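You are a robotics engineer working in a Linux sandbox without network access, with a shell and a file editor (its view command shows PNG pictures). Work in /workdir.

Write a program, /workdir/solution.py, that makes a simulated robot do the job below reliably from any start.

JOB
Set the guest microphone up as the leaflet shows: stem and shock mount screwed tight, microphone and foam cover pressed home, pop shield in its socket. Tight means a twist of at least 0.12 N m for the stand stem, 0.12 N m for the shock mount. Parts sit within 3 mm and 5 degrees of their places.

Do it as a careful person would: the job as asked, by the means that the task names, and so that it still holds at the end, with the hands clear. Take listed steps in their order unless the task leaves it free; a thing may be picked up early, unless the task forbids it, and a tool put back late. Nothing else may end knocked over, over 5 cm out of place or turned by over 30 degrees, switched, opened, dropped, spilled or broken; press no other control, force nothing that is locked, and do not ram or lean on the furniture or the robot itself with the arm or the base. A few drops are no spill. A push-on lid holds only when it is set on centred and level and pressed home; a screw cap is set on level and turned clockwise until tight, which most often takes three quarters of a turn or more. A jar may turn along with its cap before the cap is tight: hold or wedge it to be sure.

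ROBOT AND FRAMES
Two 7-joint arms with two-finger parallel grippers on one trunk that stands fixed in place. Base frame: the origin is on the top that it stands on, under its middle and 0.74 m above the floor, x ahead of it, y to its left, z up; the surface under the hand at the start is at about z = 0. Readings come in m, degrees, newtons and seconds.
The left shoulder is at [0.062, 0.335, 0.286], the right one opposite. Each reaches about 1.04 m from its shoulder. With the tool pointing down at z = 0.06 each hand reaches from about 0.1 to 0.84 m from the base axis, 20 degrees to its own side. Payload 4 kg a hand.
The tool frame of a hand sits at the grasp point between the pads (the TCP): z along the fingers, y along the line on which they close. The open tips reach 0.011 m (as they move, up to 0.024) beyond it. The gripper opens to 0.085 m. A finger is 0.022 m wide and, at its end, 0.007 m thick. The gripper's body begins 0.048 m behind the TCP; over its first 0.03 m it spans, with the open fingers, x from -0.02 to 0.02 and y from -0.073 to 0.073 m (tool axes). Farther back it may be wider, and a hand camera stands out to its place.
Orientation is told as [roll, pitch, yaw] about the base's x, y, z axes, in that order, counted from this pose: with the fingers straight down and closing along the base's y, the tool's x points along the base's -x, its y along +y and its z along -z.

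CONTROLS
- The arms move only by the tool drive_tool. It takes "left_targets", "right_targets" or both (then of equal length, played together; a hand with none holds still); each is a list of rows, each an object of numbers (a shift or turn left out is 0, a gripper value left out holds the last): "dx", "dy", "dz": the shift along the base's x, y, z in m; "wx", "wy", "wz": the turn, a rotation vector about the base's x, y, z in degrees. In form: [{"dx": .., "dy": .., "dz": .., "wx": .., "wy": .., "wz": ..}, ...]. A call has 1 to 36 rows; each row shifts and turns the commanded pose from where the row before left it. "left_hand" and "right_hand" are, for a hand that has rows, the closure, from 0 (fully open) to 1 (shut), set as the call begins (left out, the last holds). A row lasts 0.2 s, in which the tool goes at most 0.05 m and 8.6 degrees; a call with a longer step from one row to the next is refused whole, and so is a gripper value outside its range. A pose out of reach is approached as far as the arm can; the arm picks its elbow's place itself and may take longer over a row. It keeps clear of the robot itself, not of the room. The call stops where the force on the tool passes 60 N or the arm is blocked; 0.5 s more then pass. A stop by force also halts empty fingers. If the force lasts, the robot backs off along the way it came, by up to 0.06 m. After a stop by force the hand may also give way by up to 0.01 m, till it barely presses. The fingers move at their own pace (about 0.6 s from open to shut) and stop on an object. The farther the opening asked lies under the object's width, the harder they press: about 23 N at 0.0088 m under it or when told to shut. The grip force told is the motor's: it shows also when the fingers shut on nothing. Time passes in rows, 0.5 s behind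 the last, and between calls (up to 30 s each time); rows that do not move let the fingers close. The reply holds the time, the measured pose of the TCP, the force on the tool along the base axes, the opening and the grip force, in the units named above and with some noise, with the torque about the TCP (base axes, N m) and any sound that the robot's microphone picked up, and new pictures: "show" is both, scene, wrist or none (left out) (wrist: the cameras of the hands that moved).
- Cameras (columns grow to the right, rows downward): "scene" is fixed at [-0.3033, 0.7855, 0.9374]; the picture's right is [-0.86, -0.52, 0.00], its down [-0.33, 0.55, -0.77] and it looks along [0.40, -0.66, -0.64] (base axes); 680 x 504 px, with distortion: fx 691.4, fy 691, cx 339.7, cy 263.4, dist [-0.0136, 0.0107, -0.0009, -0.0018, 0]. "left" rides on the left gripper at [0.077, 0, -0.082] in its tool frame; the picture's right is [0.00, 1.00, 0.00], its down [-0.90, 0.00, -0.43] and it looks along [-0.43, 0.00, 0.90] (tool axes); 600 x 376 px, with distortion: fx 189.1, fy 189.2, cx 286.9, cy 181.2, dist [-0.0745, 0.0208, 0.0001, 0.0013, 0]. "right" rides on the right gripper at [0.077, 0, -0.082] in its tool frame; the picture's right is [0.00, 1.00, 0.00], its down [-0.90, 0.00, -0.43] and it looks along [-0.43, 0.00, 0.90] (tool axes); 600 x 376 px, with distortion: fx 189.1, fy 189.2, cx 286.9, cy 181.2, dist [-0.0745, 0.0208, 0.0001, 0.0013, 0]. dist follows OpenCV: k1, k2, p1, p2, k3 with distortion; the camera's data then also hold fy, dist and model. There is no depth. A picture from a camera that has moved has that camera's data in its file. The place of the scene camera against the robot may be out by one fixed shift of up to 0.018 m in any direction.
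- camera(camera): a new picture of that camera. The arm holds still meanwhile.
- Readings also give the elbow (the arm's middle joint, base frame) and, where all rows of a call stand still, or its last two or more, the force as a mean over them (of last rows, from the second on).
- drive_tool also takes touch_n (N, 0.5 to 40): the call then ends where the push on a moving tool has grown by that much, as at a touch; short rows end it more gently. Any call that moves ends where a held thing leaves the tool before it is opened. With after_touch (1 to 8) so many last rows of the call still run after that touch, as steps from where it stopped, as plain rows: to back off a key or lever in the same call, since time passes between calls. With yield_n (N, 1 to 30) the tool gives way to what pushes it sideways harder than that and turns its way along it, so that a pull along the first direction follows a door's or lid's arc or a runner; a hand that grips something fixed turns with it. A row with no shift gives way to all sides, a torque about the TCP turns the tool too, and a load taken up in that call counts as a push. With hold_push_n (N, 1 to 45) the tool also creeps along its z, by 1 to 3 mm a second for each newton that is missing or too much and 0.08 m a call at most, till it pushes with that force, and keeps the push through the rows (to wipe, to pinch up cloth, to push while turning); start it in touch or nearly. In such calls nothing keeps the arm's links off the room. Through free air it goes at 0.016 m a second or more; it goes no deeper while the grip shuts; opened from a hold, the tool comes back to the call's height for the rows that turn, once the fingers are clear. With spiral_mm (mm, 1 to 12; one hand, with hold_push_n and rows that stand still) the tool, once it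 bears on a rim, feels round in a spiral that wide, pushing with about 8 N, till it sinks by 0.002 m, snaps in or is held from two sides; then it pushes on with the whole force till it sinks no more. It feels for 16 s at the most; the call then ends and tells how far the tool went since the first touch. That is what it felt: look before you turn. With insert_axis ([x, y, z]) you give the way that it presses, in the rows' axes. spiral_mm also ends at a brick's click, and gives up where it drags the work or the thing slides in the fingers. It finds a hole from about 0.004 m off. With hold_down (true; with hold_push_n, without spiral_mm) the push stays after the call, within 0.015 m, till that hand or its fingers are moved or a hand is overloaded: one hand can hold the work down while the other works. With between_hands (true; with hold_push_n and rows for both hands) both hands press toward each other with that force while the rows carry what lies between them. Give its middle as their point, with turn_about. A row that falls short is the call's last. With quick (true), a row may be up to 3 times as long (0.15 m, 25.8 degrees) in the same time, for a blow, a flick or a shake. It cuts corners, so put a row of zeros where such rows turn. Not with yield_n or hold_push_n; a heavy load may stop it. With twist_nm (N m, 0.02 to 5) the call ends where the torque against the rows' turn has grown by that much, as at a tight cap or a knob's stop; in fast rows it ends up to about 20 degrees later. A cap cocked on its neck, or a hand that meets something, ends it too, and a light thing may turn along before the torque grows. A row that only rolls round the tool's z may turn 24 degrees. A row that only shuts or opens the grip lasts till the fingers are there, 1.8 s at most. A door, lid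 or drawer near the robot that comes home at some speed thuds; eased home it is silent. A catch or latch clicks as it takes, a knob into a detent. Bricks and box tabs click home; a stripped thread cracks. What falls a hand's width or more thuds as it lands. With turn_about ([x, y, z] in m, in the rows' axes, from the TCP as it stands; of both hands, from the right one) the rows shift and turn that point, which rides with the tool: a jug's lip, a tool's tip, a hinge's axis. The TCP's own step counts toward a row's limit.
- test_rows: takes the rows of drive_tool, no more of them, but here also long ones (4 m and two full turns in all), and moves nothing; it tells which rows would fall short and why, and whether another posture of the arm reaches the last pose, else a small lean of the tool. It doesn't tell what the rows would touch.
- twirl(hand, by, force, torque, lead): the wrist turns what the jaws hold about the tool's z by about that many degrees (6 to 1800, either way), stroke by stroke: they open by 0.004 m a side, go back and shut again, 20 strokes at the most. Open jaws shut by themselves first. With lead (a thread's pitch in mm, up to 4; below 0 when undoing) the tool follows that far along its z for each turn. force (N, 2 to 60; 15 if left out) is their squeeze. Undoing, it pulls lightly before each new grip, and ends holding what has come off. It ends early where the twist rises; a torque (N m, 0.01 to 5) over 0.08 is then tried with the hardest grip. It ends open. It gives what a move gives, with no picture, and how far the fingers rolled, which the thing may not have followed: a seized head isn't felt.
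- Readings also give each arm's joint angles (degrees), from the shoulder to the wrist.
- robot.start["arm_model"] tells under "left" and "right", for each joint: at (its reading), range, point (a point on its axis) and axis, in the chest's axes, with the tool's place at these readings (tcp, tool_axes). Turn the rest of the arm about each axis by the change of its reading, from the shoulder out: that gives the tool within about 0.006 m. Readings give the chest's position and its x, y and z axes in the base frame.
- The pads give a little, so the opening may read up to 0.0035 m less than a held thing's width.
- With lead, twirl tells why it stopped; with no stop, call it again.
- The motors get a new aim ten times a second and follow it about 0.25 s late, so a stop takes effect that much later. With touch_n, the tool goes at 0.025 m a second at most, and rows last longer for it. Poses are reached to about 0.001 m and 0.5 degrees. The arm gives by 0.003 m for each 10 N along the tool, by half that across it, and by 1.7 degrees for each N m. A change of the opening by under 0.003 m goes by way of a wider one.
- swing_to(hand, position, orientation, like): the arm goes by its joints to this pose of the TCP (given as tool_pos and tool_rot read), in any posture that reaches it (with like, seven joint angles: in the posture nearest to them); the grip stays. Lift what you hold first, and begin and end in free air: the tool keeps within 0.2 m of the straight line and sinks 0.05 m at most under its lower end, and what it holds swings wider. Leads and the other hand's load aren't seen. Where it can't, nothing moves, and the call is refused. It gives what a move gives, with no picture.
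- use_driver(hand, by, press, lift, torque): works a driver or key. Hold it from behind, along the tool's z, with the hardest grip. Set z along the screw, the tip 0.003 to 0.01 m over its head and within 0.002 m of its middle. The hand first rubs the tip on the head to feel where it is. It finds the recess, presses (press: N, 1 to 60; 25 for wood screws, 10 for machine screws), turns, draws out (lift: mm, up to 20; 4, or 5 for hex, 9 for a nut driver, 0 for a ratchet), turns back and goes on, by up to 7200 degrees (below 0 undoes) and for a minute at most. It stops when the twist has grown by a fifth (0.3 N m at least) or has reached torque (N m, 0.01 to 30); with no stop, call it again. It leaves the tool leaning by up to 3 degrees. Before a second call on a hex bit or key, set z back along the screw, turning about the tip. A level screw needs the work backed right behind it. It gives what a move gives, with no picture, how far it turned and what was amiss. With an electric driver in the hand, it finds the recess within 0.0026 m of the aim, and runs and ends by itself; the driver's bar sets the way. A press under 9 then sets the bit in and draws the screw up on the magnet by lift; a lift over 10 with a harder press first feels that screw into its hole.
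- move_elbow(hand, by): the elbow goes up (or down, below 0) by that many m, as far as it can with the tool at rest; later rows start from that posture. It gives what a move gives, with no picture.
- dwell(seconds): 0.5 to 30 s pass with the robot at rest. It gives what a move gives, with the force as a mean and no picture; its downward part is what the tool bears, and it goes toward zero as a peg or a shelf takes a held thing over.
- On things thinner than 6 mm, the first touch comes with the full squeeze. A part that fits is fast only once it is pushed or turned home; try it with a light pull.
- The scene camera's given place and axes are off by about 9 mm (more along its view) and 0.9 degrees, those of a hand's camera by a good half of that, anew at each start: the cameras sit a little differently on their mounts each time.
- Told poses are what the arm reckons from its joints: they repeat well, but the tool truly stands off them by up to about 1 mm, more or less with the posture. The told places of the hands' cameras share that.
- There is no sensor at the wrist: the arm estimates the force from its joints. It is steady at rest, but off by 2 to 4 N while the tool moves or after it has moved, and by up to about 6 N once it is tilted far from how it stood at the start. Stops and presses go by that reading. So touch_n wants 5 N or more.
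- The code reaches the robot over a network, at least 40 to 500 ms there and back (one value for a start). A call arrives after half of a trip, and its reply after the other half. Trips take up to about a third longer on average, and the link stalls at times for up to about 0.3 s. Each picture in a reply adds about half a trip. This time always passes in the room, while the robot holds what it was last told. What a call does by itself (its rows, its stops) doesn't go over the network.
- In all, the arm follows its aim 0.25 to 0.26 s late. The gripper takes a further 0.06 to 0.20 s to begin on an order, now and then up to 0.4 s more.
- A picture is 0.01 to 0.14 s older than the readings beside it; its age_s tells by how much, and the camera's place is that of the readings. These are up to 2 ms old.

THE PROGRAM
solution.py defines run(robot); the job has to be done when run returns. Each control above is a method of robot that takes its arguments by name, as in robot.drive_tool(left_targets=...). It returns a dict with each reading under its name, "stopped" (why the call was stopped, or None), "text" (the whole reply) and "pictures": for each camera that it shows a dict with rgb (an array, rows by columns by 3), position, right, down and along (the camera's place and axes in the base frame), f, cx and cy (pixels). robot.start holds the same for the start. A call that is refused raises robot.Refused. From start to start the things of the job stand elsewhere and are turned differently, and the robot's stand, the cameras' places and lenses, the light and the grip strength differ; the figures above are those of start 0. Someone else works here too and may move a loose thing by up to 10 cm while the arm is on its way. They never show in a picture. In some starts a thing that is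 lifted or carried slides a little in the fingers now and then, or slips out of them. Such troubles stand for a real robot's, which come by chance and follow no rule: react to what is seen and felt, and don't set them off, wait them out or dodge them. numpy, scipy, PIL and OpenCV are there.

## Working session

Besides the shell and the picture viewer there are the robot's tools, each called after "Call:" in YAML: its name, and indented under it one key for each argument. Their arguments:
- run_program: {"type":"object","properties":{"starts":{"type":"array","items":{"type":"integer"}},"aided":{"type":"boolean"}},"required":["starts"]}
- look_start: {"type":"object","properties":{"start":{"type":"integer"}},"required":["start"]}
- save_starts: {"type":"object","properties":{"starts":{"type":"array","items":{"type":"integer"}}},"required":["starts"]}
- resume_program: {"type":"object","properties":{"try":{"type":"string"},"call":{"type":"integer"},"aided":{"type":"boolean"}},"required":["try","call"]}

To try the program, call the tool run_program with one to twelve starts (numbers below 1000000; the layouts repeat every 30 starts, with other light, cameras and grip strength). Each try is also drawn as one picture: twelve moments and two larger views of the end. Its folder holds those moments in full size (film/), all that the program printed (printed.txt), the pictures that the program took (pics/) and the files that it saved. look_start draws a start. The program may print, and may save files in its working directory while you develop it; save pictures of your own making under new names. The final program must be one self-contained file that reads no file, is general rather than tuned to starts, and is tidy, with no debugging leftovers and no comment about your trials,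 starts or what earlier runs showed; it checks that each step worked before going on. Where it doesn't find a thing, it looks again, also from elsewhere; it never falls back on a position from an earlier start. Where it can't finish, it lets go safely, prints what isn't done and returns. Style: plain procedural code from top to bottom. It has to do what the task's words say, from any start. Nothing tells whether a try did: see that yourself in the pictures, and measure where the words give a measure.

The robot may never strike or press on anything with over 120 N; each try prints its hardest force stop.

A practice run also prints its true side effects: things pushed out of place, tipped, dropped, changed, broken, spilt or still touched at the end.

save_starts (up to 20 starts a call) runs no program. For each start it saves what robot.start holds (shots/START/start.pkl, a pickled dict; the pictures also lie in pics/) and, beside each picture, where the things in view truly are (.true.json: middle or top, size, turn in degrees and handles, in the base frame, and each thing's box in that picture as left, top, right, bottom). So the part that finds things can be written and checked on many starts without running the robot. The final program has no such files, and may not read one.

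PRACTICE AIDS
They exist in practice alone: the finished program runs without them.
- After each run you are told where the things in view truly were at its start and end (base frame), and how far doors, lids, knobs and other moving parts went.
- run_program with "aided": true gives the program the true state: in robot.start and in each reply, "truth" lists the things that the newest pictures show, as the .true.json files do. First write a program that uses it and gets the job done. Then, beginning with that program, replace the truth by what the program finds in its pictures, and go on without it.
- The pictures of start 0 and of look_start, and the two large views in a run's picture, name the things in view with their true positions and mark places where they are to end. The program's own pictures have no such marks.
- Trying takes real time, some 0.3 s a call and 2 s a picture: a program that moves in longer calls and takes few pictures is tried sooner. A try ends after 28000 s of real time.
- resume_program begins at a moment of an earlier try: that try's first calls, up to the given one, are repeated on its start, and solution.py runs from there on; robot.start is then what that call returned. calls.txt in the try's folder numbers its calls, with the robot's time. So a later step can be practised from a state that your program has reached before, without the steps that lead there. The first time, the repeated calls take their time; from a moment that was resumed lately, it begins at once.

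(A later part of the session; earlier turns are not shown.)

```bash
cd /workdir && cat src/44_outlines.py src/46_finding.py
```

```text
# ---------------------------------------------------------------- fitting outlines


@functools.cache
def pieces_of(name):
    """Convex point sets in the part's frame, each with whether it is a flat mark that shows from above."""
    pieces = [(np.vstack([ring(72) * radius + z * UP for z, radius in section]), False)
              for section in PARTS[name].sections]
    if name in ("foot", "stem"):
        pieces.append((ring(48) * 0.005 + length_of(name) * UP, True))
    if name == "stem":
        pieces.append((ring(72) * 0.011 + 0.06 * UP, True))
    if name == "foot":
        corners = np.array([[1, 1], [1, -1], [-1, -1], [-1, 1]])
        for half, levels, marked in ((SOCKET_HALF, (0.002, SOCKET_TOP), False), (SLOT_HALF, (SOCKET_TOP,), True)):
            pieces.append((np.array([[SOCKET_OUT + x, y, z] for x, y in corners * half for z in levels]), marked))
    if name == "shield":
        rim = ring(72)[:, [2, 0, 1]] * DISC_RADIUS + DISC_HEIGHT * UP
        pieces.append((np.vstack([rim + [x, 0, 0] for x in (-DISC_HALF, DISC_HALF)]), False))
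    return pieces


def outline(view, name, thing, most=200):
    """Points along the part's outline in a view (in the part's frame), and the outward normals in the picture."""
    def flatten(points):
        local = (points @ thing.axes.T + thing.base - view.place) @ view.axes
        return local[:, :2] / np.maximum(local[:, 2:], 0.01) * view.lens.focal

    loops = []
    from_above = unit(view.place - thing.base - length_of(name) * thing.axes[:, 2]) @ thing.axes[:, 2] > 0.3
    for points, marked in pieces_of(name):
        if marked and not from_above:
            continue
        order = cv2.convexHull(flatten(points).astype(np.float32), clockwise=False, returnPoints=False)[:, 0]
        loops.append((points[np.append(order, order[0])], marked))
    spacing = max(2.0, max(cv2.arcLength(flatten(loop).astype(np.float32), False) for loop, _ in loops) / most)
    kept, ahead = [], []
    for loop, marked in loops:
        lengths = np.append(0, np.cumsum(np.linalg.norm(np.diff(flatten(loop), axis=0), axis=1)))
        stations = np.linspace(0, lengths[-1], int(lengths[-1] / spacing) + 2, endpoint=False) + 0.5
        points, beyond = (np.column_stack([np.interp(stations + step, lengths, loop[:, i], period=lengths[-1])
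                                           for i in range(3)]) for step in (0, 0.2))
        shows = np.ones(len(points), bool)
        for other, _ in loops:
            if other is not loop and not marked:
                corners = flatten(other)
                inward = unit(np.diff(corners, axis=0)) @ [[0, 1], [-1, 0]]
                shows &= (flatten(points) @ inward.T - (corners[:-1] * inward).sum(axis=1)).min(axis=1) < -1.0
        kept.append(points[shows])
        ahead.append(beyond[shows])
    points, beyond = np.vstack(kept), np.vstack(ahead)
    step = pixels_of(view, thing, beyond) - pixels_of(view, thing, points)
    return points, step @ [[0, -1], [1, 0]] / (np.linalg.norm(step, axis=1, keepdims=True) + 1e-9)


def pixels_of(view, thing, points):
    return project(view, points @ thing.axes.T + thing.base)


def find_edges(view, name, thing, reach, screens):
    """For the visible outline points, the nearest clear edge across the outline within reach pixels."""
    points, normals = outline(view, name, thing)
    pixels = pixels_of(view, thing, points)
    seen = ((pixels > 4) & (pixels < np.array(view.rgb.shape[1::-1]) - 5)).all(axis=1)
    seen &= ~hidden(view.place, points @ thing.axes.T + thing.base, screens)
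    points, normals, pixels = points[seen], normals[seen], pixels[seen]
    offsets = np.arange(-reach - 1.5, reach + 1.6, 0.5)
    across = pixels[:, None] + offsets[:, None] * normals[:, None]
    along = normals[:, None, ::-1] * [1, -1]
    colours = np.mean([sample(view.smooth, across + shift * along) for shift in (-1.2, 0, 1.2)], axis=0)
    slope = np.linalg.norm(colours[:, 4:] - colours[:, :-4], axis=2)
    offsets = offsets[2:-2]
    peaks = (slope[:, 1:-1] >= slope[:, :-2]) & (slope[:, 1:-1] > slope[:, 2:])
    merit = peaks * np.sqrt(slope[:, 1:-1]) * np.exp(-0.5 * (offsets[1:-1] / reach) ** 2)
    rows, best = np.arange(len(points)), merit.argmax(axis=1) + 1
    before, peak, after = (slope[rows, best + k] for k in (-1, 0, 1))
    offset = offsets[best] + np.clip(0.25 * (before - after) / np.minimum(before - 2 * peak + after, -1e-6), -0.25, 0.25)
    weight = np.clip((peak - 4) / 14, 0, 1) * (merit.max(axis=1) > 0)
    return SimpleNamespace(points=points, normals=normals, targets=pixels + offset[:, None] * normals, weight=weight,
                           share=seen.mean())


def misfit(view, thing, edges):
    return ((pixels_of(view, thing, edges.points) - edges.targets) * edges.normals).sum(axis=1)


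def nudged(name, thing, change, frame):
    """The thing shifted, and turned about its middle, by a change given in the frame's axes."""
    turn = Rotation.from_rotvec(frame @ change[3:]).as_matrix()
    middle = middle_of(name, thing)
    return SimpleNamespace(base=middle + turn @ (thing.base - middle) + frame @ change[:3], axes=turn @ thing.axes)


def robust_solution(residuals, start):
    return least_squares(residuals, start, loss="cauchy", diff_step=None, max_nfev=12).x


def fit_outline(views, name, thing, freedom, screens, frame=np.eye(3), reaches=(6, 3, 1.5)):
    """Moves a thing until its outline lies on the edges in the views; gives it and the share that does.

    freedom tells how far it may be expected to shift (m) and turn (degrees) along the frame's axes.
    """
    freedom = np.array([*freedom[:3], *np.radians(freedom[3:])])
    change, fitted = np.zeros(6), thing
    for reach in reaches:
        found = [(view, find_edges(view, name, fitted, reach, np.vstack([view.robot, screens]))) for view in views]

        def residuals(values):
            trial = nudged(name, thing, values * freedom, frame)
            return np.concatenate([values] + [edges.weight * misfit(view, trial, edges) / (0.25 * reach + 0.2)
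                                              for view, edges in found])

        change = robust_solution(residuals, change)
        fitted = nudged(name, thing, change * freedom, frame)
    fitted.match = [float(((np.abs(misfit(view, fitted, edges)) < 1) * (edges.weight > 0.2)).sum()
                          / max(len(edges.weight), 12)) for view, edges in found]
    return fitted


def fit_camera(groups, screens, slack=0.02):
    """The correction of one hand camera that makes the foot's outline agree in all views.

    Each group is a place of the foot with the views taken while it stood there.
    """
    camera_freedom = np.array([0.004] * 3 + [np.radians(0.5)] * 3)
    foot_freedom = np.array([slack, slack, 0, 0, 0, 0.1])

    def unpack(values):
        feet = [nudged("foot", foot, values[6 * k + 6:6 * k + 12] * foot_freedom, np.eye(3)) for k, (foot, _) in enumerate(groups)]
        return [(aim_camera(view, values[:6] * camera_freedom), foot) for foot, (_, views) in zip(feet, groups) for view in views]

    values = np.zeros(6 + 6 * len(groups))
    for reach in (12, 6, 3, 1.5, 1.5):
        found = [find_edges(view, "foot", foot, reach, np.vstack([view.robot, screens])) for view, foot in unpack(values)]

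        def residuals(trial):
            return np.concatenate([trial] + [edges.weight * misfit(view, foot, edges) / (0.25 * reach + 0.2)
                                             for (view, foot), edges in zip(unpack(trial), found)])

        values = robust_solution(residuals, values)
    errors = np.concatenate([misfit(view, foot, edges)[edges.weight > 0.2] for (view, foot), edges in zip(unpack(values), found)])
    return values[:6] * camera_freedom, float(np.mean(np.abs(errors) < 0.7))
# ---------------------------------------------------------------- finding things

CELL = 0.004
SURE = {"foot": 0.55, "stem": 0.33, "mount": 0.55, "mic": 0.42, "foam": 0.6, "shield": 0.5}
SHADE_WEIGHTS = np.float32([0.7, 4, 4])
FLOOR = floor_grid((-0.3, 0.9), (-0.9, 0.9), CELL)


def unscreened(job, view, leave_out=(), leaflet=True):
    """1 where neither the robot nor a known thing shows in the view."""
    mask = view.clear.copy()
    things = dict(job.things, **({job.held.name: held_thing(job)} if job.held else {}))
    shapes = [pixels_of(view, thing, points) for name, thing in things.items() if name not in leave_out
              for points, _ in pieces_of(name)]
    if leaflet and job.leaflet:
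        shapes.append(project(view, leaflet_points(job.leaflet, *np.mgrid[-1.03:1.04:0.103, -0.02:1.03:0.052])).reshape(-1, 2))
    for pixels in shapes:
        pixels = pixels[pixels[:, 0] > -999].round().astype(np.int32)
        if len(pixels) > 2:
            cv2.fillConvexPoly(mask, cv2.convexHull(pixels), 0)
            cv2.polylines(mask, [cv2.convexHull(pixels)], True, 0, 3)
    return mask


def held_thing(job):
    """The held part in the base frame."""
    pose = where(job, job.held.hand)
    return SimpleNamespace(base=pose[:3] + tool_axes(pose) @ job.held.base, axes=tool_axes(pose) @ job.held.axes)


def share_in_colour(views, masks, points, colours):
    """For each point, the share of the views seeing it in which it has one of the colours."""
    votes, seen = np.zeros(points.shape[:-1]), np.zeros(points.shape[:-1])
    for view, mask in zip(views, masks):
        pixels = project(view, points)
        shows = sample(mask, pixels)
        votes += shows * sample(np.max([likeness(view.shade, colour) for colour in colours], axis=0), pixels)
        seen += shows
    return votes / (seen + 0.1)


def patches(cells, least):
    """The cells that belong to connected patches of at least that many."""
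    _, labels, stats, _ = cv2.connectedComponentsWithStats(cells.astype(np.uint8))
    return cells & (stats[labels, cv2.CC_STAT_AREA] >= least)


def map_table(job, views):
    """Sets job.table: for each cell of the floor, how far inside the table's edge it lies."""
    bare = share_in_colour(views, [view.clear for view in views], FLOOR, ["table"]) > 0.4
    bare = cv2.morphologyEx(bare.astype(np.uint8), cv2.MORPH_OPEN, np.ones((5, 5), np.uint8)) > 0
    hull = cv2.convexHull(cv2.findNonZero(patches(bare, bare.sum() // 5).astype(np.uint8)))
    top = cv2.fillConvexPoly(np.zeros(bare.shape, np.uint8), hull, 1)
    job.table = cv2.distanceTransform(top, cv2.DIST_L2, 5) * CELL


def find_leaflet(job, views):
    """The leaning sheet, by its lower edge and the lower ends of its sides against the table."""
    across = np.concatenate([np.linspace(-0.9, 0.9, 13), np.repeat([-0.95, 0.95], 5)])
    up = np.concatenate([np.full(13, 0.03), np.tile(np.linspace(0.04, 0.36, 5), 2)])
    beside = np.where(np.arange(23) < 13, across, 1.1 * across), np.where(np.arange(23) < 13, -0.04, up)
    papers = [cv2.dilate(likeness(view.shade, "paper"), np.ones((2, 2))) * view.clear for view in views]
    tables = [likeness(view.shade, "table") * view.clear for view in views]

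    def best_of(spots, yaws):
        results = []
        for yaw in yaws:
            sheet = thing_at([0, 0, 0], yaw)
            inner, outer = (spots[:, None] + leaflet_points(sheet, *probes) for probes in ((across, up), beside))
            hits = np.sum([sample(paper, project(view, inner)) * sample(table, project(view, outer))
                           for view, paper, table in zip(views, papers, tables)], axis=0)
            scores = np.tanh(hits).mean(axis=1)
            results.append((scores.max(), yaw, spots[scores.argmax()]))
        return max(results, key=lambda result: result[0])

    papery = share_in_colour(views, [view.clear for view in views], FLOOR, ["paper"]) > 0.4
    near_paper = cv2.dilate(patches(papery, 30).astype(np.uint8), np.ones((9, 9), np.uint8)) > 0
    spots = FLOOR[::3, ::3][(near_paper & (job.table > 0.06))[::3, ::3]]
    if len(spots):
        _, yaw, spot = best_of(spots, range(-90, 91, 5))
        score, yaw, spot = best_of(spot + floor_grid((-0.03, 0.03), (-0.03, 0.03), CELL).reshape(-1, 3), yaw + np.arange(-5, 6))
        job.leaflet = thing_at(spot, yaw) if score > 0.4 else None


def map_wall(job):
    """The wall stands along the table's edge behind the leaflet."""
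    top = FLOOR[job.table > 0]
    turn = cv2.minAreaRect(top[:, :2].astype(np.float32))[2]
    behind = job.leaflet.axes[:, 0] if job.leaflet else heading(0)
    back = max((heading(turn + quarter) for quarter in (0, 90, 180, 270)), key=lambda way: way @ behind)
    middle, along = back * ((top @ back).max() + 0.1), np.cross(UP, back)
    job.wall = np.vstack([chain(middle - along + z * UP, middle + along + z * UP, 0.1) for z in np.arange(0, 0.8, 0.07)])


def map_wood(job, views):
    """Sets job.wood: for each cell, how far inside a wooden board's edge it lies."""
    wood = share_in_colour(views, [unscreened(job, view) for view in views], FLOOR + BOARD_TOP * UP, ["wood"]) > 0.4
    wood = patches(wood & (job.table > 0), 60).astype(np.uint8)
    wood = cv2.morphologyEx(wood, cv2.MORPH_CLOSE, cv2.getStructuringElement(cv2.MORPH_ELLIPSE, (15, 15)))
    job.wood = cv2.distanceTransform(wood, cv2.DIST_L2, 5) * CELL


def map_boards(job):
    """The boards as balls: their tops, pegs along their middles, and the ring and socket of the shield's block."""
    tops = [(FLOOR[::2, ::2][job.wood[::2, ::2] > inset], z) for inset, z in ((0.005, BOARD_TOP), (0.034, PEG_TOP))]
    shield = job.things.get("shield")
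    if shield and stands(shield):
        ends = [shield.base + side * RING_OUT * shield.axes[:, 0] for side in (1, -1)]
        inside = [np.sum(np.linalg.norm(tops[0][0] - end, axis=1) < 0.04) for end in ends]
        tops += [(spot * [1, 1, 0] + 0.013 * ring(10), RING_TOP) for spot in (shield.base, ends[np.argmax(inside)])]
        job.shield_front = unit(shield.base - ends[np.argmax(inside)])
    job.boards = np.vstack([np.column_stack([spots + (z - 0.006) * UP, np.full(len(spots), 0.006)]) for spots, z in tops])


def key_height(name):
    """The height on a part of the middle of its bulk."""
    return {"foot": 0.02, "mount": 0.036, "shield": DISC_HEIGHT}.get(name, length_of(name) / 2)


def thickness_of(name):
    return np.vstack(PARTS[name].sections)[:, 1].max()


def stances(name):
    """The part standing, and lying, in all its headings; each with the middle of its bulk over the origin."""
    yaws = {"foot": range(0, 360, 6), "shield": range(0, 180, 6)}.get(name, [0])
    level = BOARD_TOP + 0.001 if name == "shield" else 0
    yield [thing_at(level * UP, yaw) for yaw in yaws]
    if name != "foot":
        yield [thing_at(thickness_of(name) * UP - key_height(name) * heading(yaw), yaw, 90)
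               for yaw in np.arange(0, 360, min(0.75 / length_of(name), 12))]


def variants(job, view, name, thing):
    """The thing and its look-alikes: end for end, and up on a board."""
    things = [thing]
    if name in ("mount", "foam") or name in ("stem", "mic") and not stands(thing):
        pivot = length_of(name) if stands(thing) else 2 * key_height(name)
        things.append(SimpleNamespace(base=thing.base + pivot * thing.axes[:, 2], axes=thing.axes * [1, -1, -1]))
    sight = view.place - middle_of(name, thing)
    if job.wood[cells_near(middle_of(name, thing), 0.035)].any() and name not in ("foot", "shield"):
        things += [SimpleNamespace(base=thing.base + sight * BOARD_TOP / sight[2], axes=thing.axes) for thing in things]
    return things


def contrast(view, mask, name, thing, shifts):
    """For each shift of a thing: the share of its outline with its own colour inside and another outside,
    and the share that is in sight."""
    points, normals = outline(view, name, thing, most=32)
    inset = max(0.0035 * view.lens.focal[0] / np.linalg.norm(middle_of(name, thing) - view.place), 1.6)
    pixels = project(view, points @ thing.axes.T + thing.base + shifts[:, None])
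    deep, inner, outer = (sample(view.shade, pixels + step * inset * normals) for step in (-2, -1, 1))
    right = np.zeros(pixels.shape[:2])
    painted = np.zeros(len(points), bool)
    for low, high, colour in PARTS[name].paint:
        band = (points[:, 2] >= low) & (points[:, 2] <= high)
        right[:, band] = np.maximum(likeness(inner[:, band], colour), likeness(deep[:, band], colour))
        painted |= band
    steps = [np.linalg.norm((inside - outer) * SHADE_WEIGHTS, axis=2) for inside in (inner, deep)]
    edge = np.clip((steps[0] + np.minimum(steps[1], 3 * steps[0])) / 0.7 - 0.25, 0, 1)
    shows = sample(mask, pixels - inset * normals) * painted / max(painted.sum(), 1)
    return (shows * right * edge).sum(axis=1), shows.sum(axis=1)


def standing_out(views, masks, name, height):
    """For each cell, how much a blob of the part's colour and no more than its width shows at a height over it."""
    width = 2 * DISC_RADIUS if name == "shield" else 2 * thickness_of(name)
    disc = cv2.getStructuringElement(cv2.MORPH_ELLIPSE, (int(width / CELL) * 2 + 1,) * 2)
    votes, seen = np.zeros((2, *FLOOR.shape[:2]), np.float32)
    for view, mask in zip(views, masks):
        pixels = project(view, FLOOR + height * UP)
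        own = np.max([likeness(view.shade, colour) for _, _, colour in PARTS[name].paint], axis=0)
        foreign = np.clip(np.linalg.norm(view.shade * SHADE_WEIGHTS, axis=2) / 0.6 - 0.25, 0, 1)
        shows = sample(mask, pixels)
        votes += shows * cv2.morphologyEx(sample(own * foreign, pixels) * shows, cv2.MORPH_TOPHAT, disc)
        seen += shows
    return cv2.blur(votes / (seen + 0.7), (int(width / CELL / 3) * 2 + 1,) * 2)


def best_place(views, masks, name, options, allowed, near):
    """The best of the options at the allowed cells where the part's colour stands out, with its score."""
    key = options[0].base + key_height(name) * options[0].axes[:, 2]
    promise = standing_out(views, masks, name, key[2]) * allowed
    enough = max(0.5 * promise.max(), 0.08)
    if near is not None:
        promise[cells_near(near, CELL)] = 1
    best, best_score = None, 0.0
    for _ in range(8):
        row, column = np.unravel_index(promise.argmax(), promise.shape)
        if promise[row, column] < enough:
            break
        tile = np.s_[max(row - 6, 0):row + 7, max(column - 6, 0):column + 7]
        promise[tile] = 0
        middle, shifts = FLOOR[row, column], FLOOR[tile] - FLOOR[row, column]
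        sights = [(view, mask) for view, mask in zip(views, masks) if sample(mask, project(view, middle + shifts + key)).mean() > 0.3]
        for option in options:
            thing = SimpleNamespace(base=option.base + middle, axes=option.axes)
            hits, seen = np.zeros((2, *shifts.shape[:2]))
            for view, mask in sights:
                hit, shows = (part.reshape(hits.shape) for part in contrast(view, mask, name, thing, shifts.reshape(-1, 3)))
                hits += (hit + cv2.dilate(hit, np.ones((3, 3)))) / 2
                seen += shows
            scores = allowed[tile] * hits / (seen + 0.3)
            if scores.max() > best_score:
                best, best_score = SimpleNamespace(base=thing.base + shifts.reshape(-1, 3)[scores.argmax()], axes=thing.axes), scores.max()
    return best, best_score


def guesses(job, views, name, near=None):
    """The best place of a part in each stance, all over the table or near a point, with their scores."""
    masks = [unscreened(job, view, [name]) for view in views]
    allowed = job.table > 0.03
    for spot in job.ruled_out.get(name, []):
        allowed &= ~cells_near(spot, 0.04)
    if near is not None:
        allowed &= cells_near(near, 0.16)
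    found = []
    for options in stances(name):
        in_block = name == "shield" and stands(options[0])
        found.append(best_place(views, masks, name, options, allowed & (job.wood > 0.012) if in_block else allowed, near))
    return [(thing, score) for thing, score in found if score > 0.25]


def cells_near(point, distance):
    return np.linalg.norm((FLOOR - point)[..., :2], axis=-1) < distance


def screens_for(job, leave_out):
    things = dict(job.things, **({job.held.name: held_thing(job)} if job.held else {}))
    return np.vstack([np.zeros((0, 4))] + [balls_of(name, thing) for name, thing in things.items() if name not in leave_out])


def refine(job, views, name, thing, reaches=(8, 4, 2, 1.5)):
    """Fits a resting part to close views; its quality tells, from 0 to 1, how well edges and colours agree."""
    if abs(thing.axes[2, 2]) > 0.98:
        freedom, frame = (0.005, 0.005, 0, 0, 0, 6 * (name in ("foot", "shield"))), np.eye(3)
    else:
        freedom, frame = (0.005, 0.005, 0, 0, 0, 8), np.eye(3)
    fitted = fit_outline(views, name, thing, freedom, screens_for(job, [name]), frame, reaches)
    hit, shows = contrast(views[-1], unscreened(job, views[-1], [name]), name, fitted, np.zeros((1, 3)))
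    fitted.quality = fitted.match[-1] * np.sqrt(hit[0] / (shows[0] + 0.05))
    return fitted


def recognise(job, view, name, near):
    """The part as a close view shows it near a point, or None."""
    found = guesses(job, [view], name, near)
    fits = [refine(job, [view], name, variant) for thing, score in found if score > 0.6 * max(score for _, score in found)
            for variant in variants(job, view, name, thing)]
    best = max(fits, key=lambda fit: fit.quality, default=None)
    return best if best and best.quality > SURE[name] else None


def fit_held(job, views):
    """Measures anew how the held part sits in the fingers, where it may have slid or swung."""
    held, view = job.held, views[-1]
    frame, expected = tool_axes(view.tool), held_thing(job)
    carried = [with_the_hand(earlier, view) for earlier in views]
    mask = unscreened(job, view, list(PARTS), leaflet=False)
    slides = np.array([[x, 0, z] for x in np.arange(-0.014, 0.015, 0.002) for z in np.arange(-0.02, 0.021, 0.002)])
    best_score, shifted = -1.0, expected
    for swing_by in np.arange(-15, 15.1, 1.5 if held.name == "shield" else 3):
        turn = frame @ spin(1, swing_by) @ frame.T
        thing = SimpleNamespace(base=view.tool[:3] + turn @ (expected.base - view.tool[:3]), axes=turn @ expected.axes)
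        hit, shows = contrast(view, mask, held.name, thing, slides @ frame.T)
        scores = hit / (shows + 0.1) - 3 * np.linalg.norm(slides, axis=1) - 0.003 * abs(swing_by)
        if scores.max() > best_score:
            best_score, shifted = scores.max(), SimpleNamespace(base=thing.base + frame @ slides[scores.argmax()], axes=thing.axes)
    fits = [fit_outline(carried, held.name, thing, (0.002, 0.0003, 0.002, 0.2, 1.5, 0), np.zeros((0, 4)), frame, (4, 2, 1.5))
            for thing in (expected, shifted)]
    fit = fits[1] if np.mean(fits[1].match) > np.mean(fits[0].match) + 0.08 else fits[0]
    if np.mean(fit.match) < 0.3:
        return False
    held.base, held.axes = (fit.base - view.tool[:3]) @ frame, frame.T @ fit.axes
    return True


def with_the_hand(view, other):
    """The view as if it had been taken with the hand where it stood for the other."""
    moved = SimpleNamespace(**vars(view))
    moved.place, moved.axes, moved.robot = other.place, other.axes, other.robot
    return moved
```

```bash
cd /workdir && cat src/50_looking.py src/60_handling.py
```

```text
# ---------------------------------------------------------------- looking around


def survey(job):
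    """Views of the whole table from high up with both hands' cameras."""
    views = []
    for hand in sorted(SIDE, key=lambda hand: hand != job.busy):
        employ(job, hand)
        for x, y, yaw in ((0.25, 0.08, 0), (0.24, 0.3, 90), (0.18, 0.54, 180)):
            pose = np.array([x, y * SIDE[hand], 0.38, yaw * SIDE[hand], 0, 0])
            if room_at(hand, pose, hand_balls(WIDEST), obstacle_balls(job, hand)) > 0.04:
                with contextlib.suppress(Setback):
                    views.append(look_from(job, hand, [pose]))
            if views and job.table is None:
                map_room(job, views)
    if not views:
        raise Setback("the table could not be looked at")
    return views


def map_room(job, views):
    map_table(job, views)
    find_leaflet(job, views)
    map_wall(job)


def guess_place(job, views, name):
    """Notes the likeliest place of a part in views from high up; standing is likelier than lying."""
    found = guesses(job, views, name)
    if found:
        job.things[name] = max(found, key=lambda guess: guess[1] + 0.06 * stands(guess[0]))[0]
    return bool(found)


def take_stock(job):
    """Maps the table, finds the parts roughly and calibrates both hand cameras on the stand's foot."""
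    views = survey(job)
    map_room(job, views)
    map_wood(job, views)
    if not guess_place(job, views, "foot"):
        views = survey(job)
        if not guess_place(job, views, "foot"):
            raise Setback("the stand's foot was not found")
    for hand in {view.hand for view in views}:
        own = [view for view in views if view.hand == hand]
        job.corrections[hand], _ = fit_camera([(job.things["foot"], own)], np.zeros((0, 4)), slack=0.001)
    for name in ("foot", "foam", "shield", "mount", "mic", "stem"):
        guess_place(job, views, name)
    map_boards(job)
    surveyed = job.things["foot"]
    for hand in sorted(SIDE, key=lambda hand: hand != job.busy):
        with contextlib.suppress(Setback):
            calibrate(job, hand, [(surveyed, [view for view in views if view.hand == hand])])


def calibrate(job, hand, groups):
    """Looks at the foot from several sides until one correction of the camera explains all views."""
    poses = []
    for _ in range(9):
        foot, view = find_stand(job, hand, viewpoints(job, hand, "foot", poses))
        poses.append(view.tool)
        if not groups or gap(foot.base, groups[-1][0].base) > 0.012:
            groups.append((foot, []))
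        groups[-1] = (foot, groups[-1][1] + [view])
        if sum(len(views) for _, views in groups[-1:]) >= 3 and len(poses) >= 4:
            correction, agreement = fit_camera(groups, screens_for(job, ["foot"]))
            if agreement > 0.72:
                job.corrections[hand] = correction
                set_stand(job, refine(job, groups[-1][1][-3:], "foot", foot))
                return
            groups, poses = [], []


def seat_of(job, name):
    foot = job.things["foot"]
    out = SOCKET_OUT if name == "shield" else 0
    return SimpleNamespace(base=foot.base + out * foot.axes[:, 0] + PARTS[name].seat * UP, axes=foot.axes)


def set_stand(job, foot):
    job.things["foot"] = foot
    for name in job.on_stand:
        job.things[name] = seat_of(job, name)


def stand_in(job, view):
    """Notes where the stand is in this view, be it where it was or nearby; tells whether it shows."""
    foot = refine(job, [view], "foot", job.things["foot"])
    if foot.quality < 0.75:
        for name in job.on_stand:
            del job.things[name]
        anew = recognise(job, view, "foot", foot.base)
        set_stand(job, anew if anew and anew.quality > foot.quality else job.things["foot"])
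        foot = refine(job, [view], "foot", job.things["foot"])
    if foot.quality > SURE["foot"]:
        set_stand(job, foot)
    return foot.quality > SURE["foot"]


def find_stand(job, hand, poses):
    """Looks at the stand from the first of the poses, then from higher up and from other sides."""
    view = look_from(job, hand, poses)
    earlier = []
    while not stand_in(job, view):
        if len(earlier) == 3:
            raise Setback("the stand is not where it was")
        view = look_from(job, hand, viewpoints(job, hand, "foot", earlier, above=0.25))
        earlier.append(view.tool)
    return job.things["foot"], view


def handiest(job, point):
    """The hands in the order in which they suit a point."""
    return sorted(SIDE, key=lambda hand: abs(gap(shoulder(hand), point) - 0.42) - 0.15 * (hand == job.busy))


def look_at(job, name, earlier=(), above=0.05):
    def look(hand):
        return look_from(job, hand, viewpoints(job, hand, name, earlier, above))
    return first_that_works(look, handiest(job, job.things[name].base))


def locate(job, name):
    """Finds a loose part exactly: where it was, else nearby, else anywhere. Gives the close view of it."""
    earlier = []
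    for _ in range(10):
        if name not in job.things:
            guess_place(job, survey(job), name)
            earlier = []
            continue
        expected = middle_of(name, job.things[name])
        view = look_at(job, name, earlier, above=(0.05, 0.22, 0.05)[len(earlier)])
        found = recognise(job, view, name, expected)
        if found:
            if name == "shield" and found.axes[:, 0] @ job.shield_front < -0.5:
                found.axes = found.axes * [-1, -1, 1]
            job.things[name] = found
            if len(earlier) != 1 and gap(middle_of(name, found), expected) < 0.03:
                return view
            earlier = []
        elif len(earlier) < 2:
            earlier.append(view.tool)
        else:
            job.ruled_out.setdefault(name, []).append(expected)
            del job.things[name]
    job.ruled_out.pop(name, None)
    raise Setback(f"the {name} was not found")
# ---------------------------------------------------------------- taking and setting down

PLAY = 0.018


def grasp_of(hand, name, thing, pose, width):
    """How a part sits in the hand that shuts on it at this pose."""
    axes = tool_axes(pose)
    return SimpleNamespace(hand=hand, name=name, width=width, base=(thing.base - pose[:3]) @ axes, axes=axes.T @ thing.axes)


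def pose_for(grasp, thing, turn=0.0):
    """The pose of the hand that holds its part like the thing, turned about the vertical through its lower end."""
    axes = spin(2, turn) @ thing.axes @ grasp.axes.T
    return pose_of(thing.base - axes @ grasp.base, axes)


def clearing(grasp):
    """How far the open hand must draw back along its fingers to be clear of the part."""
    balls = balls_of(grasp.name, grasp)
    between = balls[np.abs(balls[:, 0]) < 0.03]
    return tip_reach(grasp.width + PLAY) + 0.016 - lowest(between)


def room_to_work(grasp, pose, obstacles):
    """The least room of the open hand at the pose and on its way there."""
    body = hand_balls(grasp.width + PLAY)
    if lowest(body[body[:, 2] < -0.04], pose) < 0.008:
        return -1.0
    room = 1.0
    for back in np.linspace(0, clearing(grasp), 3):
        room = min(room, room_at(grasp.hand, backed_off(pose, back), body, obstacles)) if room > 0 else room
    return room


def grip_poses(name, thing):
    """Poses with the fingers across the part and clear of what it rests on, each with the width they take."""
    by_disc = name == "shield" and stands(thing)
    height, width = (HANDLE_HEIGHT, HANDLE_WIDTH) if name == "shield" and not by_disc else (PARTS[name].grip, PARTS[name].width)
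    twists = (90, 270) if by_disc else (0, 180) if name == "shield" else range(0, 360, 15)
    fingers = hand_balls(width)
    fingers = fingers[fingers[:, 2] > -0.04]
    support = lowest(balls_of(name, thing))
    for twist, lean in itertools.product(twists, range(-180, 180, 15)):
        axes = thing.axes @ tool_axes([0, 0, 0, twist, lean, 0])
        point = thing.base + height * thing.axes[:, 2]
        if by_disc:
            point -= (height - DISC_HEIGHT) * (thing.axes[:, 2] + axes[:, 2])
        if axes[2, 2] < -0.4 and abs(axes[2, 1]) < 0.55:
            pose = pose_of(point, axes)
            lift = max(support + 0.004 - lowest(fingers, pose), 0)
            if lift < 0.0175:
                yield raised(pose, lift), width


def grasps(job, name, thing, hands):
    """The ways to take a resting part, the easiest first."""
    options = []
    for hand in hands:
        obstacles = obstacle_balls(job, hand, leave_out=[name])
        for pose, width in grip_poses(name, thing):
            grasp = grasp_of(hand, name, thing, pose, width)
            room = room_to_work(grasp, pose, obstacles)
            if room > 0.002 and room_between(hand_balls(width + PLAY), balls_of(name, grasp)) > 0:
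                arm = posture(hand, pose)
                grasp.cost = (slant_of(pose) + abs(pose[5]) + 12 * (hand != job.busy) + 1500 * max(0.02 - room, 0)
                              + 0.02 * abs(wrap(pose[3] - job.aim[hand][3])) + 0.02 * abs(arm.joints[6]))
                options.append(grasp)
    return sorted(options, key=lambda grasp: grasp.cost)


def free_spots(job, name, hands, around):
    """Bare places on the table within easy reach of the hands, the roomy and near ones first."""
    cells = FLOOR[::7, ::7][job.table[::7, ::7] > 0.08]
    for hand in hands:
        out = np.linalg.norm((cells - shoulder(hand))[:, :2], axis=1)
        cells = cells[(out > 0.28) & (out < 0.66)]
    obstacles = obstacle_balls(job, hands[0], leave_out=[name])
    low = obstacles[obstacles[:, 2] < 0.28]
    room = (cdist(cells[:, :2], low[:, :2]) - low[:, 3]).min(axis=1, initial=1)
    cost = 0.1 * np.linalg.norm((cells - around)[:, :2], axis=1) - np.minimum(room, 0.1)
    return [cells[k] for k in np.argsort(cost)[:30] if room[k] > thickness_of(name) + 0.02]


def resting_places(job, grasp, lying):
    """Where the held part can be set down, standing or lying, for a hand that can fit it: (thing, pose) pairs."""
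    name = grasp.name
    obstacles = obstacle_balls(job, grasp.hand, leave_out=[name])
    fitters = [hand for hand in handiest(job, job.things["foot"].base) if can_fit(job, top_grasp(hand, name))]
    around = job.things[name].base if name in job.things else job.aim[grasp.hand][:3]
    for fitter in sorted(fitters, key=lambda hand: hand != grasp.hand):
        for spot in free_spots(job, name, [grasp.hand, fitter], around):
            options = []
            for thing in lying_at(grasp, spot) if lying else (thing_at(spot, yaw) for yaw in range(0, 360, 20)):
                pose = pose_for(grasp, thing)
                room = min(room_to_work(grasp, pose, obstacles), room_between(balls_of(name, thing), obstacles))
                if room > 0.012 and lowest(hand_balls(grasp.width), pose) > 0.002:
                    options.append((min(room, 0.04) - 0.00005 * abs(wrap(pose[3] - job.aim[grasp.hand][3])), thing, pose))
            for _, thing, pose in sorted(options, key=lambda option: -option[0])[:2]:
                yield thing, pose


def lying_at(grasp, spot):
    """The held part lying on a spot in all headings, rolled so that the fingers close level."""
    name, closing = grasp.name, bearing(grasp.axes[1])
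    for yaw, roll in itertools.product(range(0, 360, 30), (90 - closing, 270 - closing)):
        yield thing_at(spot + thickness_of(name) * UP - key_height(name) * heading(yaw), yaw, 90, roll)


def top_grasp(hand, name):
    """The part held from straight above."""
    return grasp_of(hand, name, thing_at([0, 0, 0]), np.array([0, 0, PARTS[name].grip, 90, 0, 0]), PARTS[name].width)


def useful_grasps(job, name):
    """Grasps with which the part can be fitted; else stood up or brought nearer; else laid down handier."""
    options = grasps(job, name, job.things[name], SIDE)
    tests = [lambda grasp: can_fit(job, grasp, either_way=False), lambda grasp: can_fit(job, grasp),
             lambda grasp: name != "shield" and any(resting_places(job, grasp, lying=False)),
             lambda grasp: any(resting_places(job, grasp, lying=True))]
    for test in tests:
        verdicts = {}
        for grasp in options:
            kind = (grasp.hand, *np.round(grasp.axes[:, 2], 2), name == "shield" and grasp.axes[:, 0].round().tobytes())
            if kind not in verdicts:
                verdicts[kind] = test(grasp)
            if verdicts[kind]:
                yield grasp


def take(job, name, close_view):
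    """Grips the part, after a last look from just above it, and lifts it."""
    def approach(grasp):
        employ(job, grasp.hand)
        set_fingers(job, grasp.hand, grasp.width + PLAY)
        travel(job, grasp.hand, backed_off(pose_for(grasp, job.things[name]), clearing(grasp)))
        return grasp

    grasp = first_that_works(approach, useful_grasps(job, name), tries=6)
    hand, view = grasp.hand, take_view(job, grasp.hand)
    thing = refine(job, [close_view] * (close_view.hand == hand) + [view], name, job.things[name], reaches=(4, 2, 1.5))
    if thing.quality < 0.7 * SURE[name]:
        raise Setback(f"the {name} is no longer where it was")
    job.things[name] = thing
    pose = pose_for(grasp, thing)
    move(job, hand, backed_off(pose, clearing(grasp)))
    reply = drive(job, hand, straight(job.aim[hand], pose, 0.005), touch_n=9)
    if reply["stopped"] and np.linalg.norm(job.aim[hand][:3] - pose[:3]) > 0.004:
        move(job, hand, backed_off(pose, clearing(grasp)))
        raise Setback(f"the fingers met something on the way to the {name}")
    grasp = grasp_of(hand, name, thing, where(job, hand), grasp.width)
    if abs(set_fingers(job, hand, 0) - grasp.width) > 0.004:
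        let_go(job, grasp)
        raise Setback(f"the fingers did not get hold of the {name}")
    centre_between_fingers(grasp)
    job.held = grasp
    del job.things[name]
    move(job, hand, raised(job.aim[hand], 0.045), 0.008)
    check_grip(job)


def centre_between_fingers(grasp):
    """The flat pads bring the part's axis into the plane between them."""
    gripped = grasp.base - (grasp.base @ grasp.axes[:, 2]) * grasp.axes[:, 2]
    across = np.abs(grasp.axes[1]).argmax() if grasp.name == "shield" else None
    now = grasp.axes[:, across] * np.sign(grasp.axes[1, across]) if across is not None else \
        unit(np.array([0, 1, 0]) - grasp.axes[1, 2] * grasp.axes[:, 2])
    turn = Rotation.from_rotvec(np.cross(now, [0, 1, 0])).as_matrix()
    grasp.base, grasp.axes = gripped * [1, 0, 1] + turn @ (grasp.base - gripped), turn @ grasp.axes


def still_held(job):
    return opening_of(job, job.held.hand) > job.held.width - 0.005


def check_grip(job):
    if not still_held(job):
        raise Setback(f"the {job.held.name} slipped out of the fingers")


def let_go(job, grasp):
    """Opens the fingers and draws them back clear of the part."""
    job.held = None
    set_fingers(job, grasp.hand, grasp.width + PLAY)
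    move(job, grasp.hand, backed_off(job.aim[grasp.hand], clearing(grasp)), 0.01)


def set_down(job):
    """Puts the held part on a free spot: standing if the hand can, else lying."""
    grasp, hand = job.held, job.held.hand
    fit_held(job, [take_view(job, hand)])

    def hover(place):
        travel(job, hand, raised(place[1], 0.035))
        return place[0]

    places = (resting_places(job, grasp, lying) for lying in ([True] if grasp.name == "shield" else [False, True]))
    thing = first_that_works(hover, itertools.chain.from_iterable(places), tries=8)
    check_grip(job)
    fit_held(job, [take_view(job, hand)])
    pose = pose_for(grasp, thing)
    move(job, hand, raised(pose, 0.012), 0.01)
    drive(job, hand, straight(job.aim[hand], raised(pose, -0.0012), 0.0015), touch_n=6)
    job.things[grasp.name] = thing
    let_go(job, grasp)


def fetch(job, name):
    """Ends with the part held so that it can be fitted, after setting it down and taking it anew if need be."""
    for _ in range(5):
        if not job.held:
            take(job, name, locate(job, name))
        if can_fit(job, job.held):
            return
        set_down(job)
    raise Setback(f"the {name} could not be taken in a way that fits")
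```

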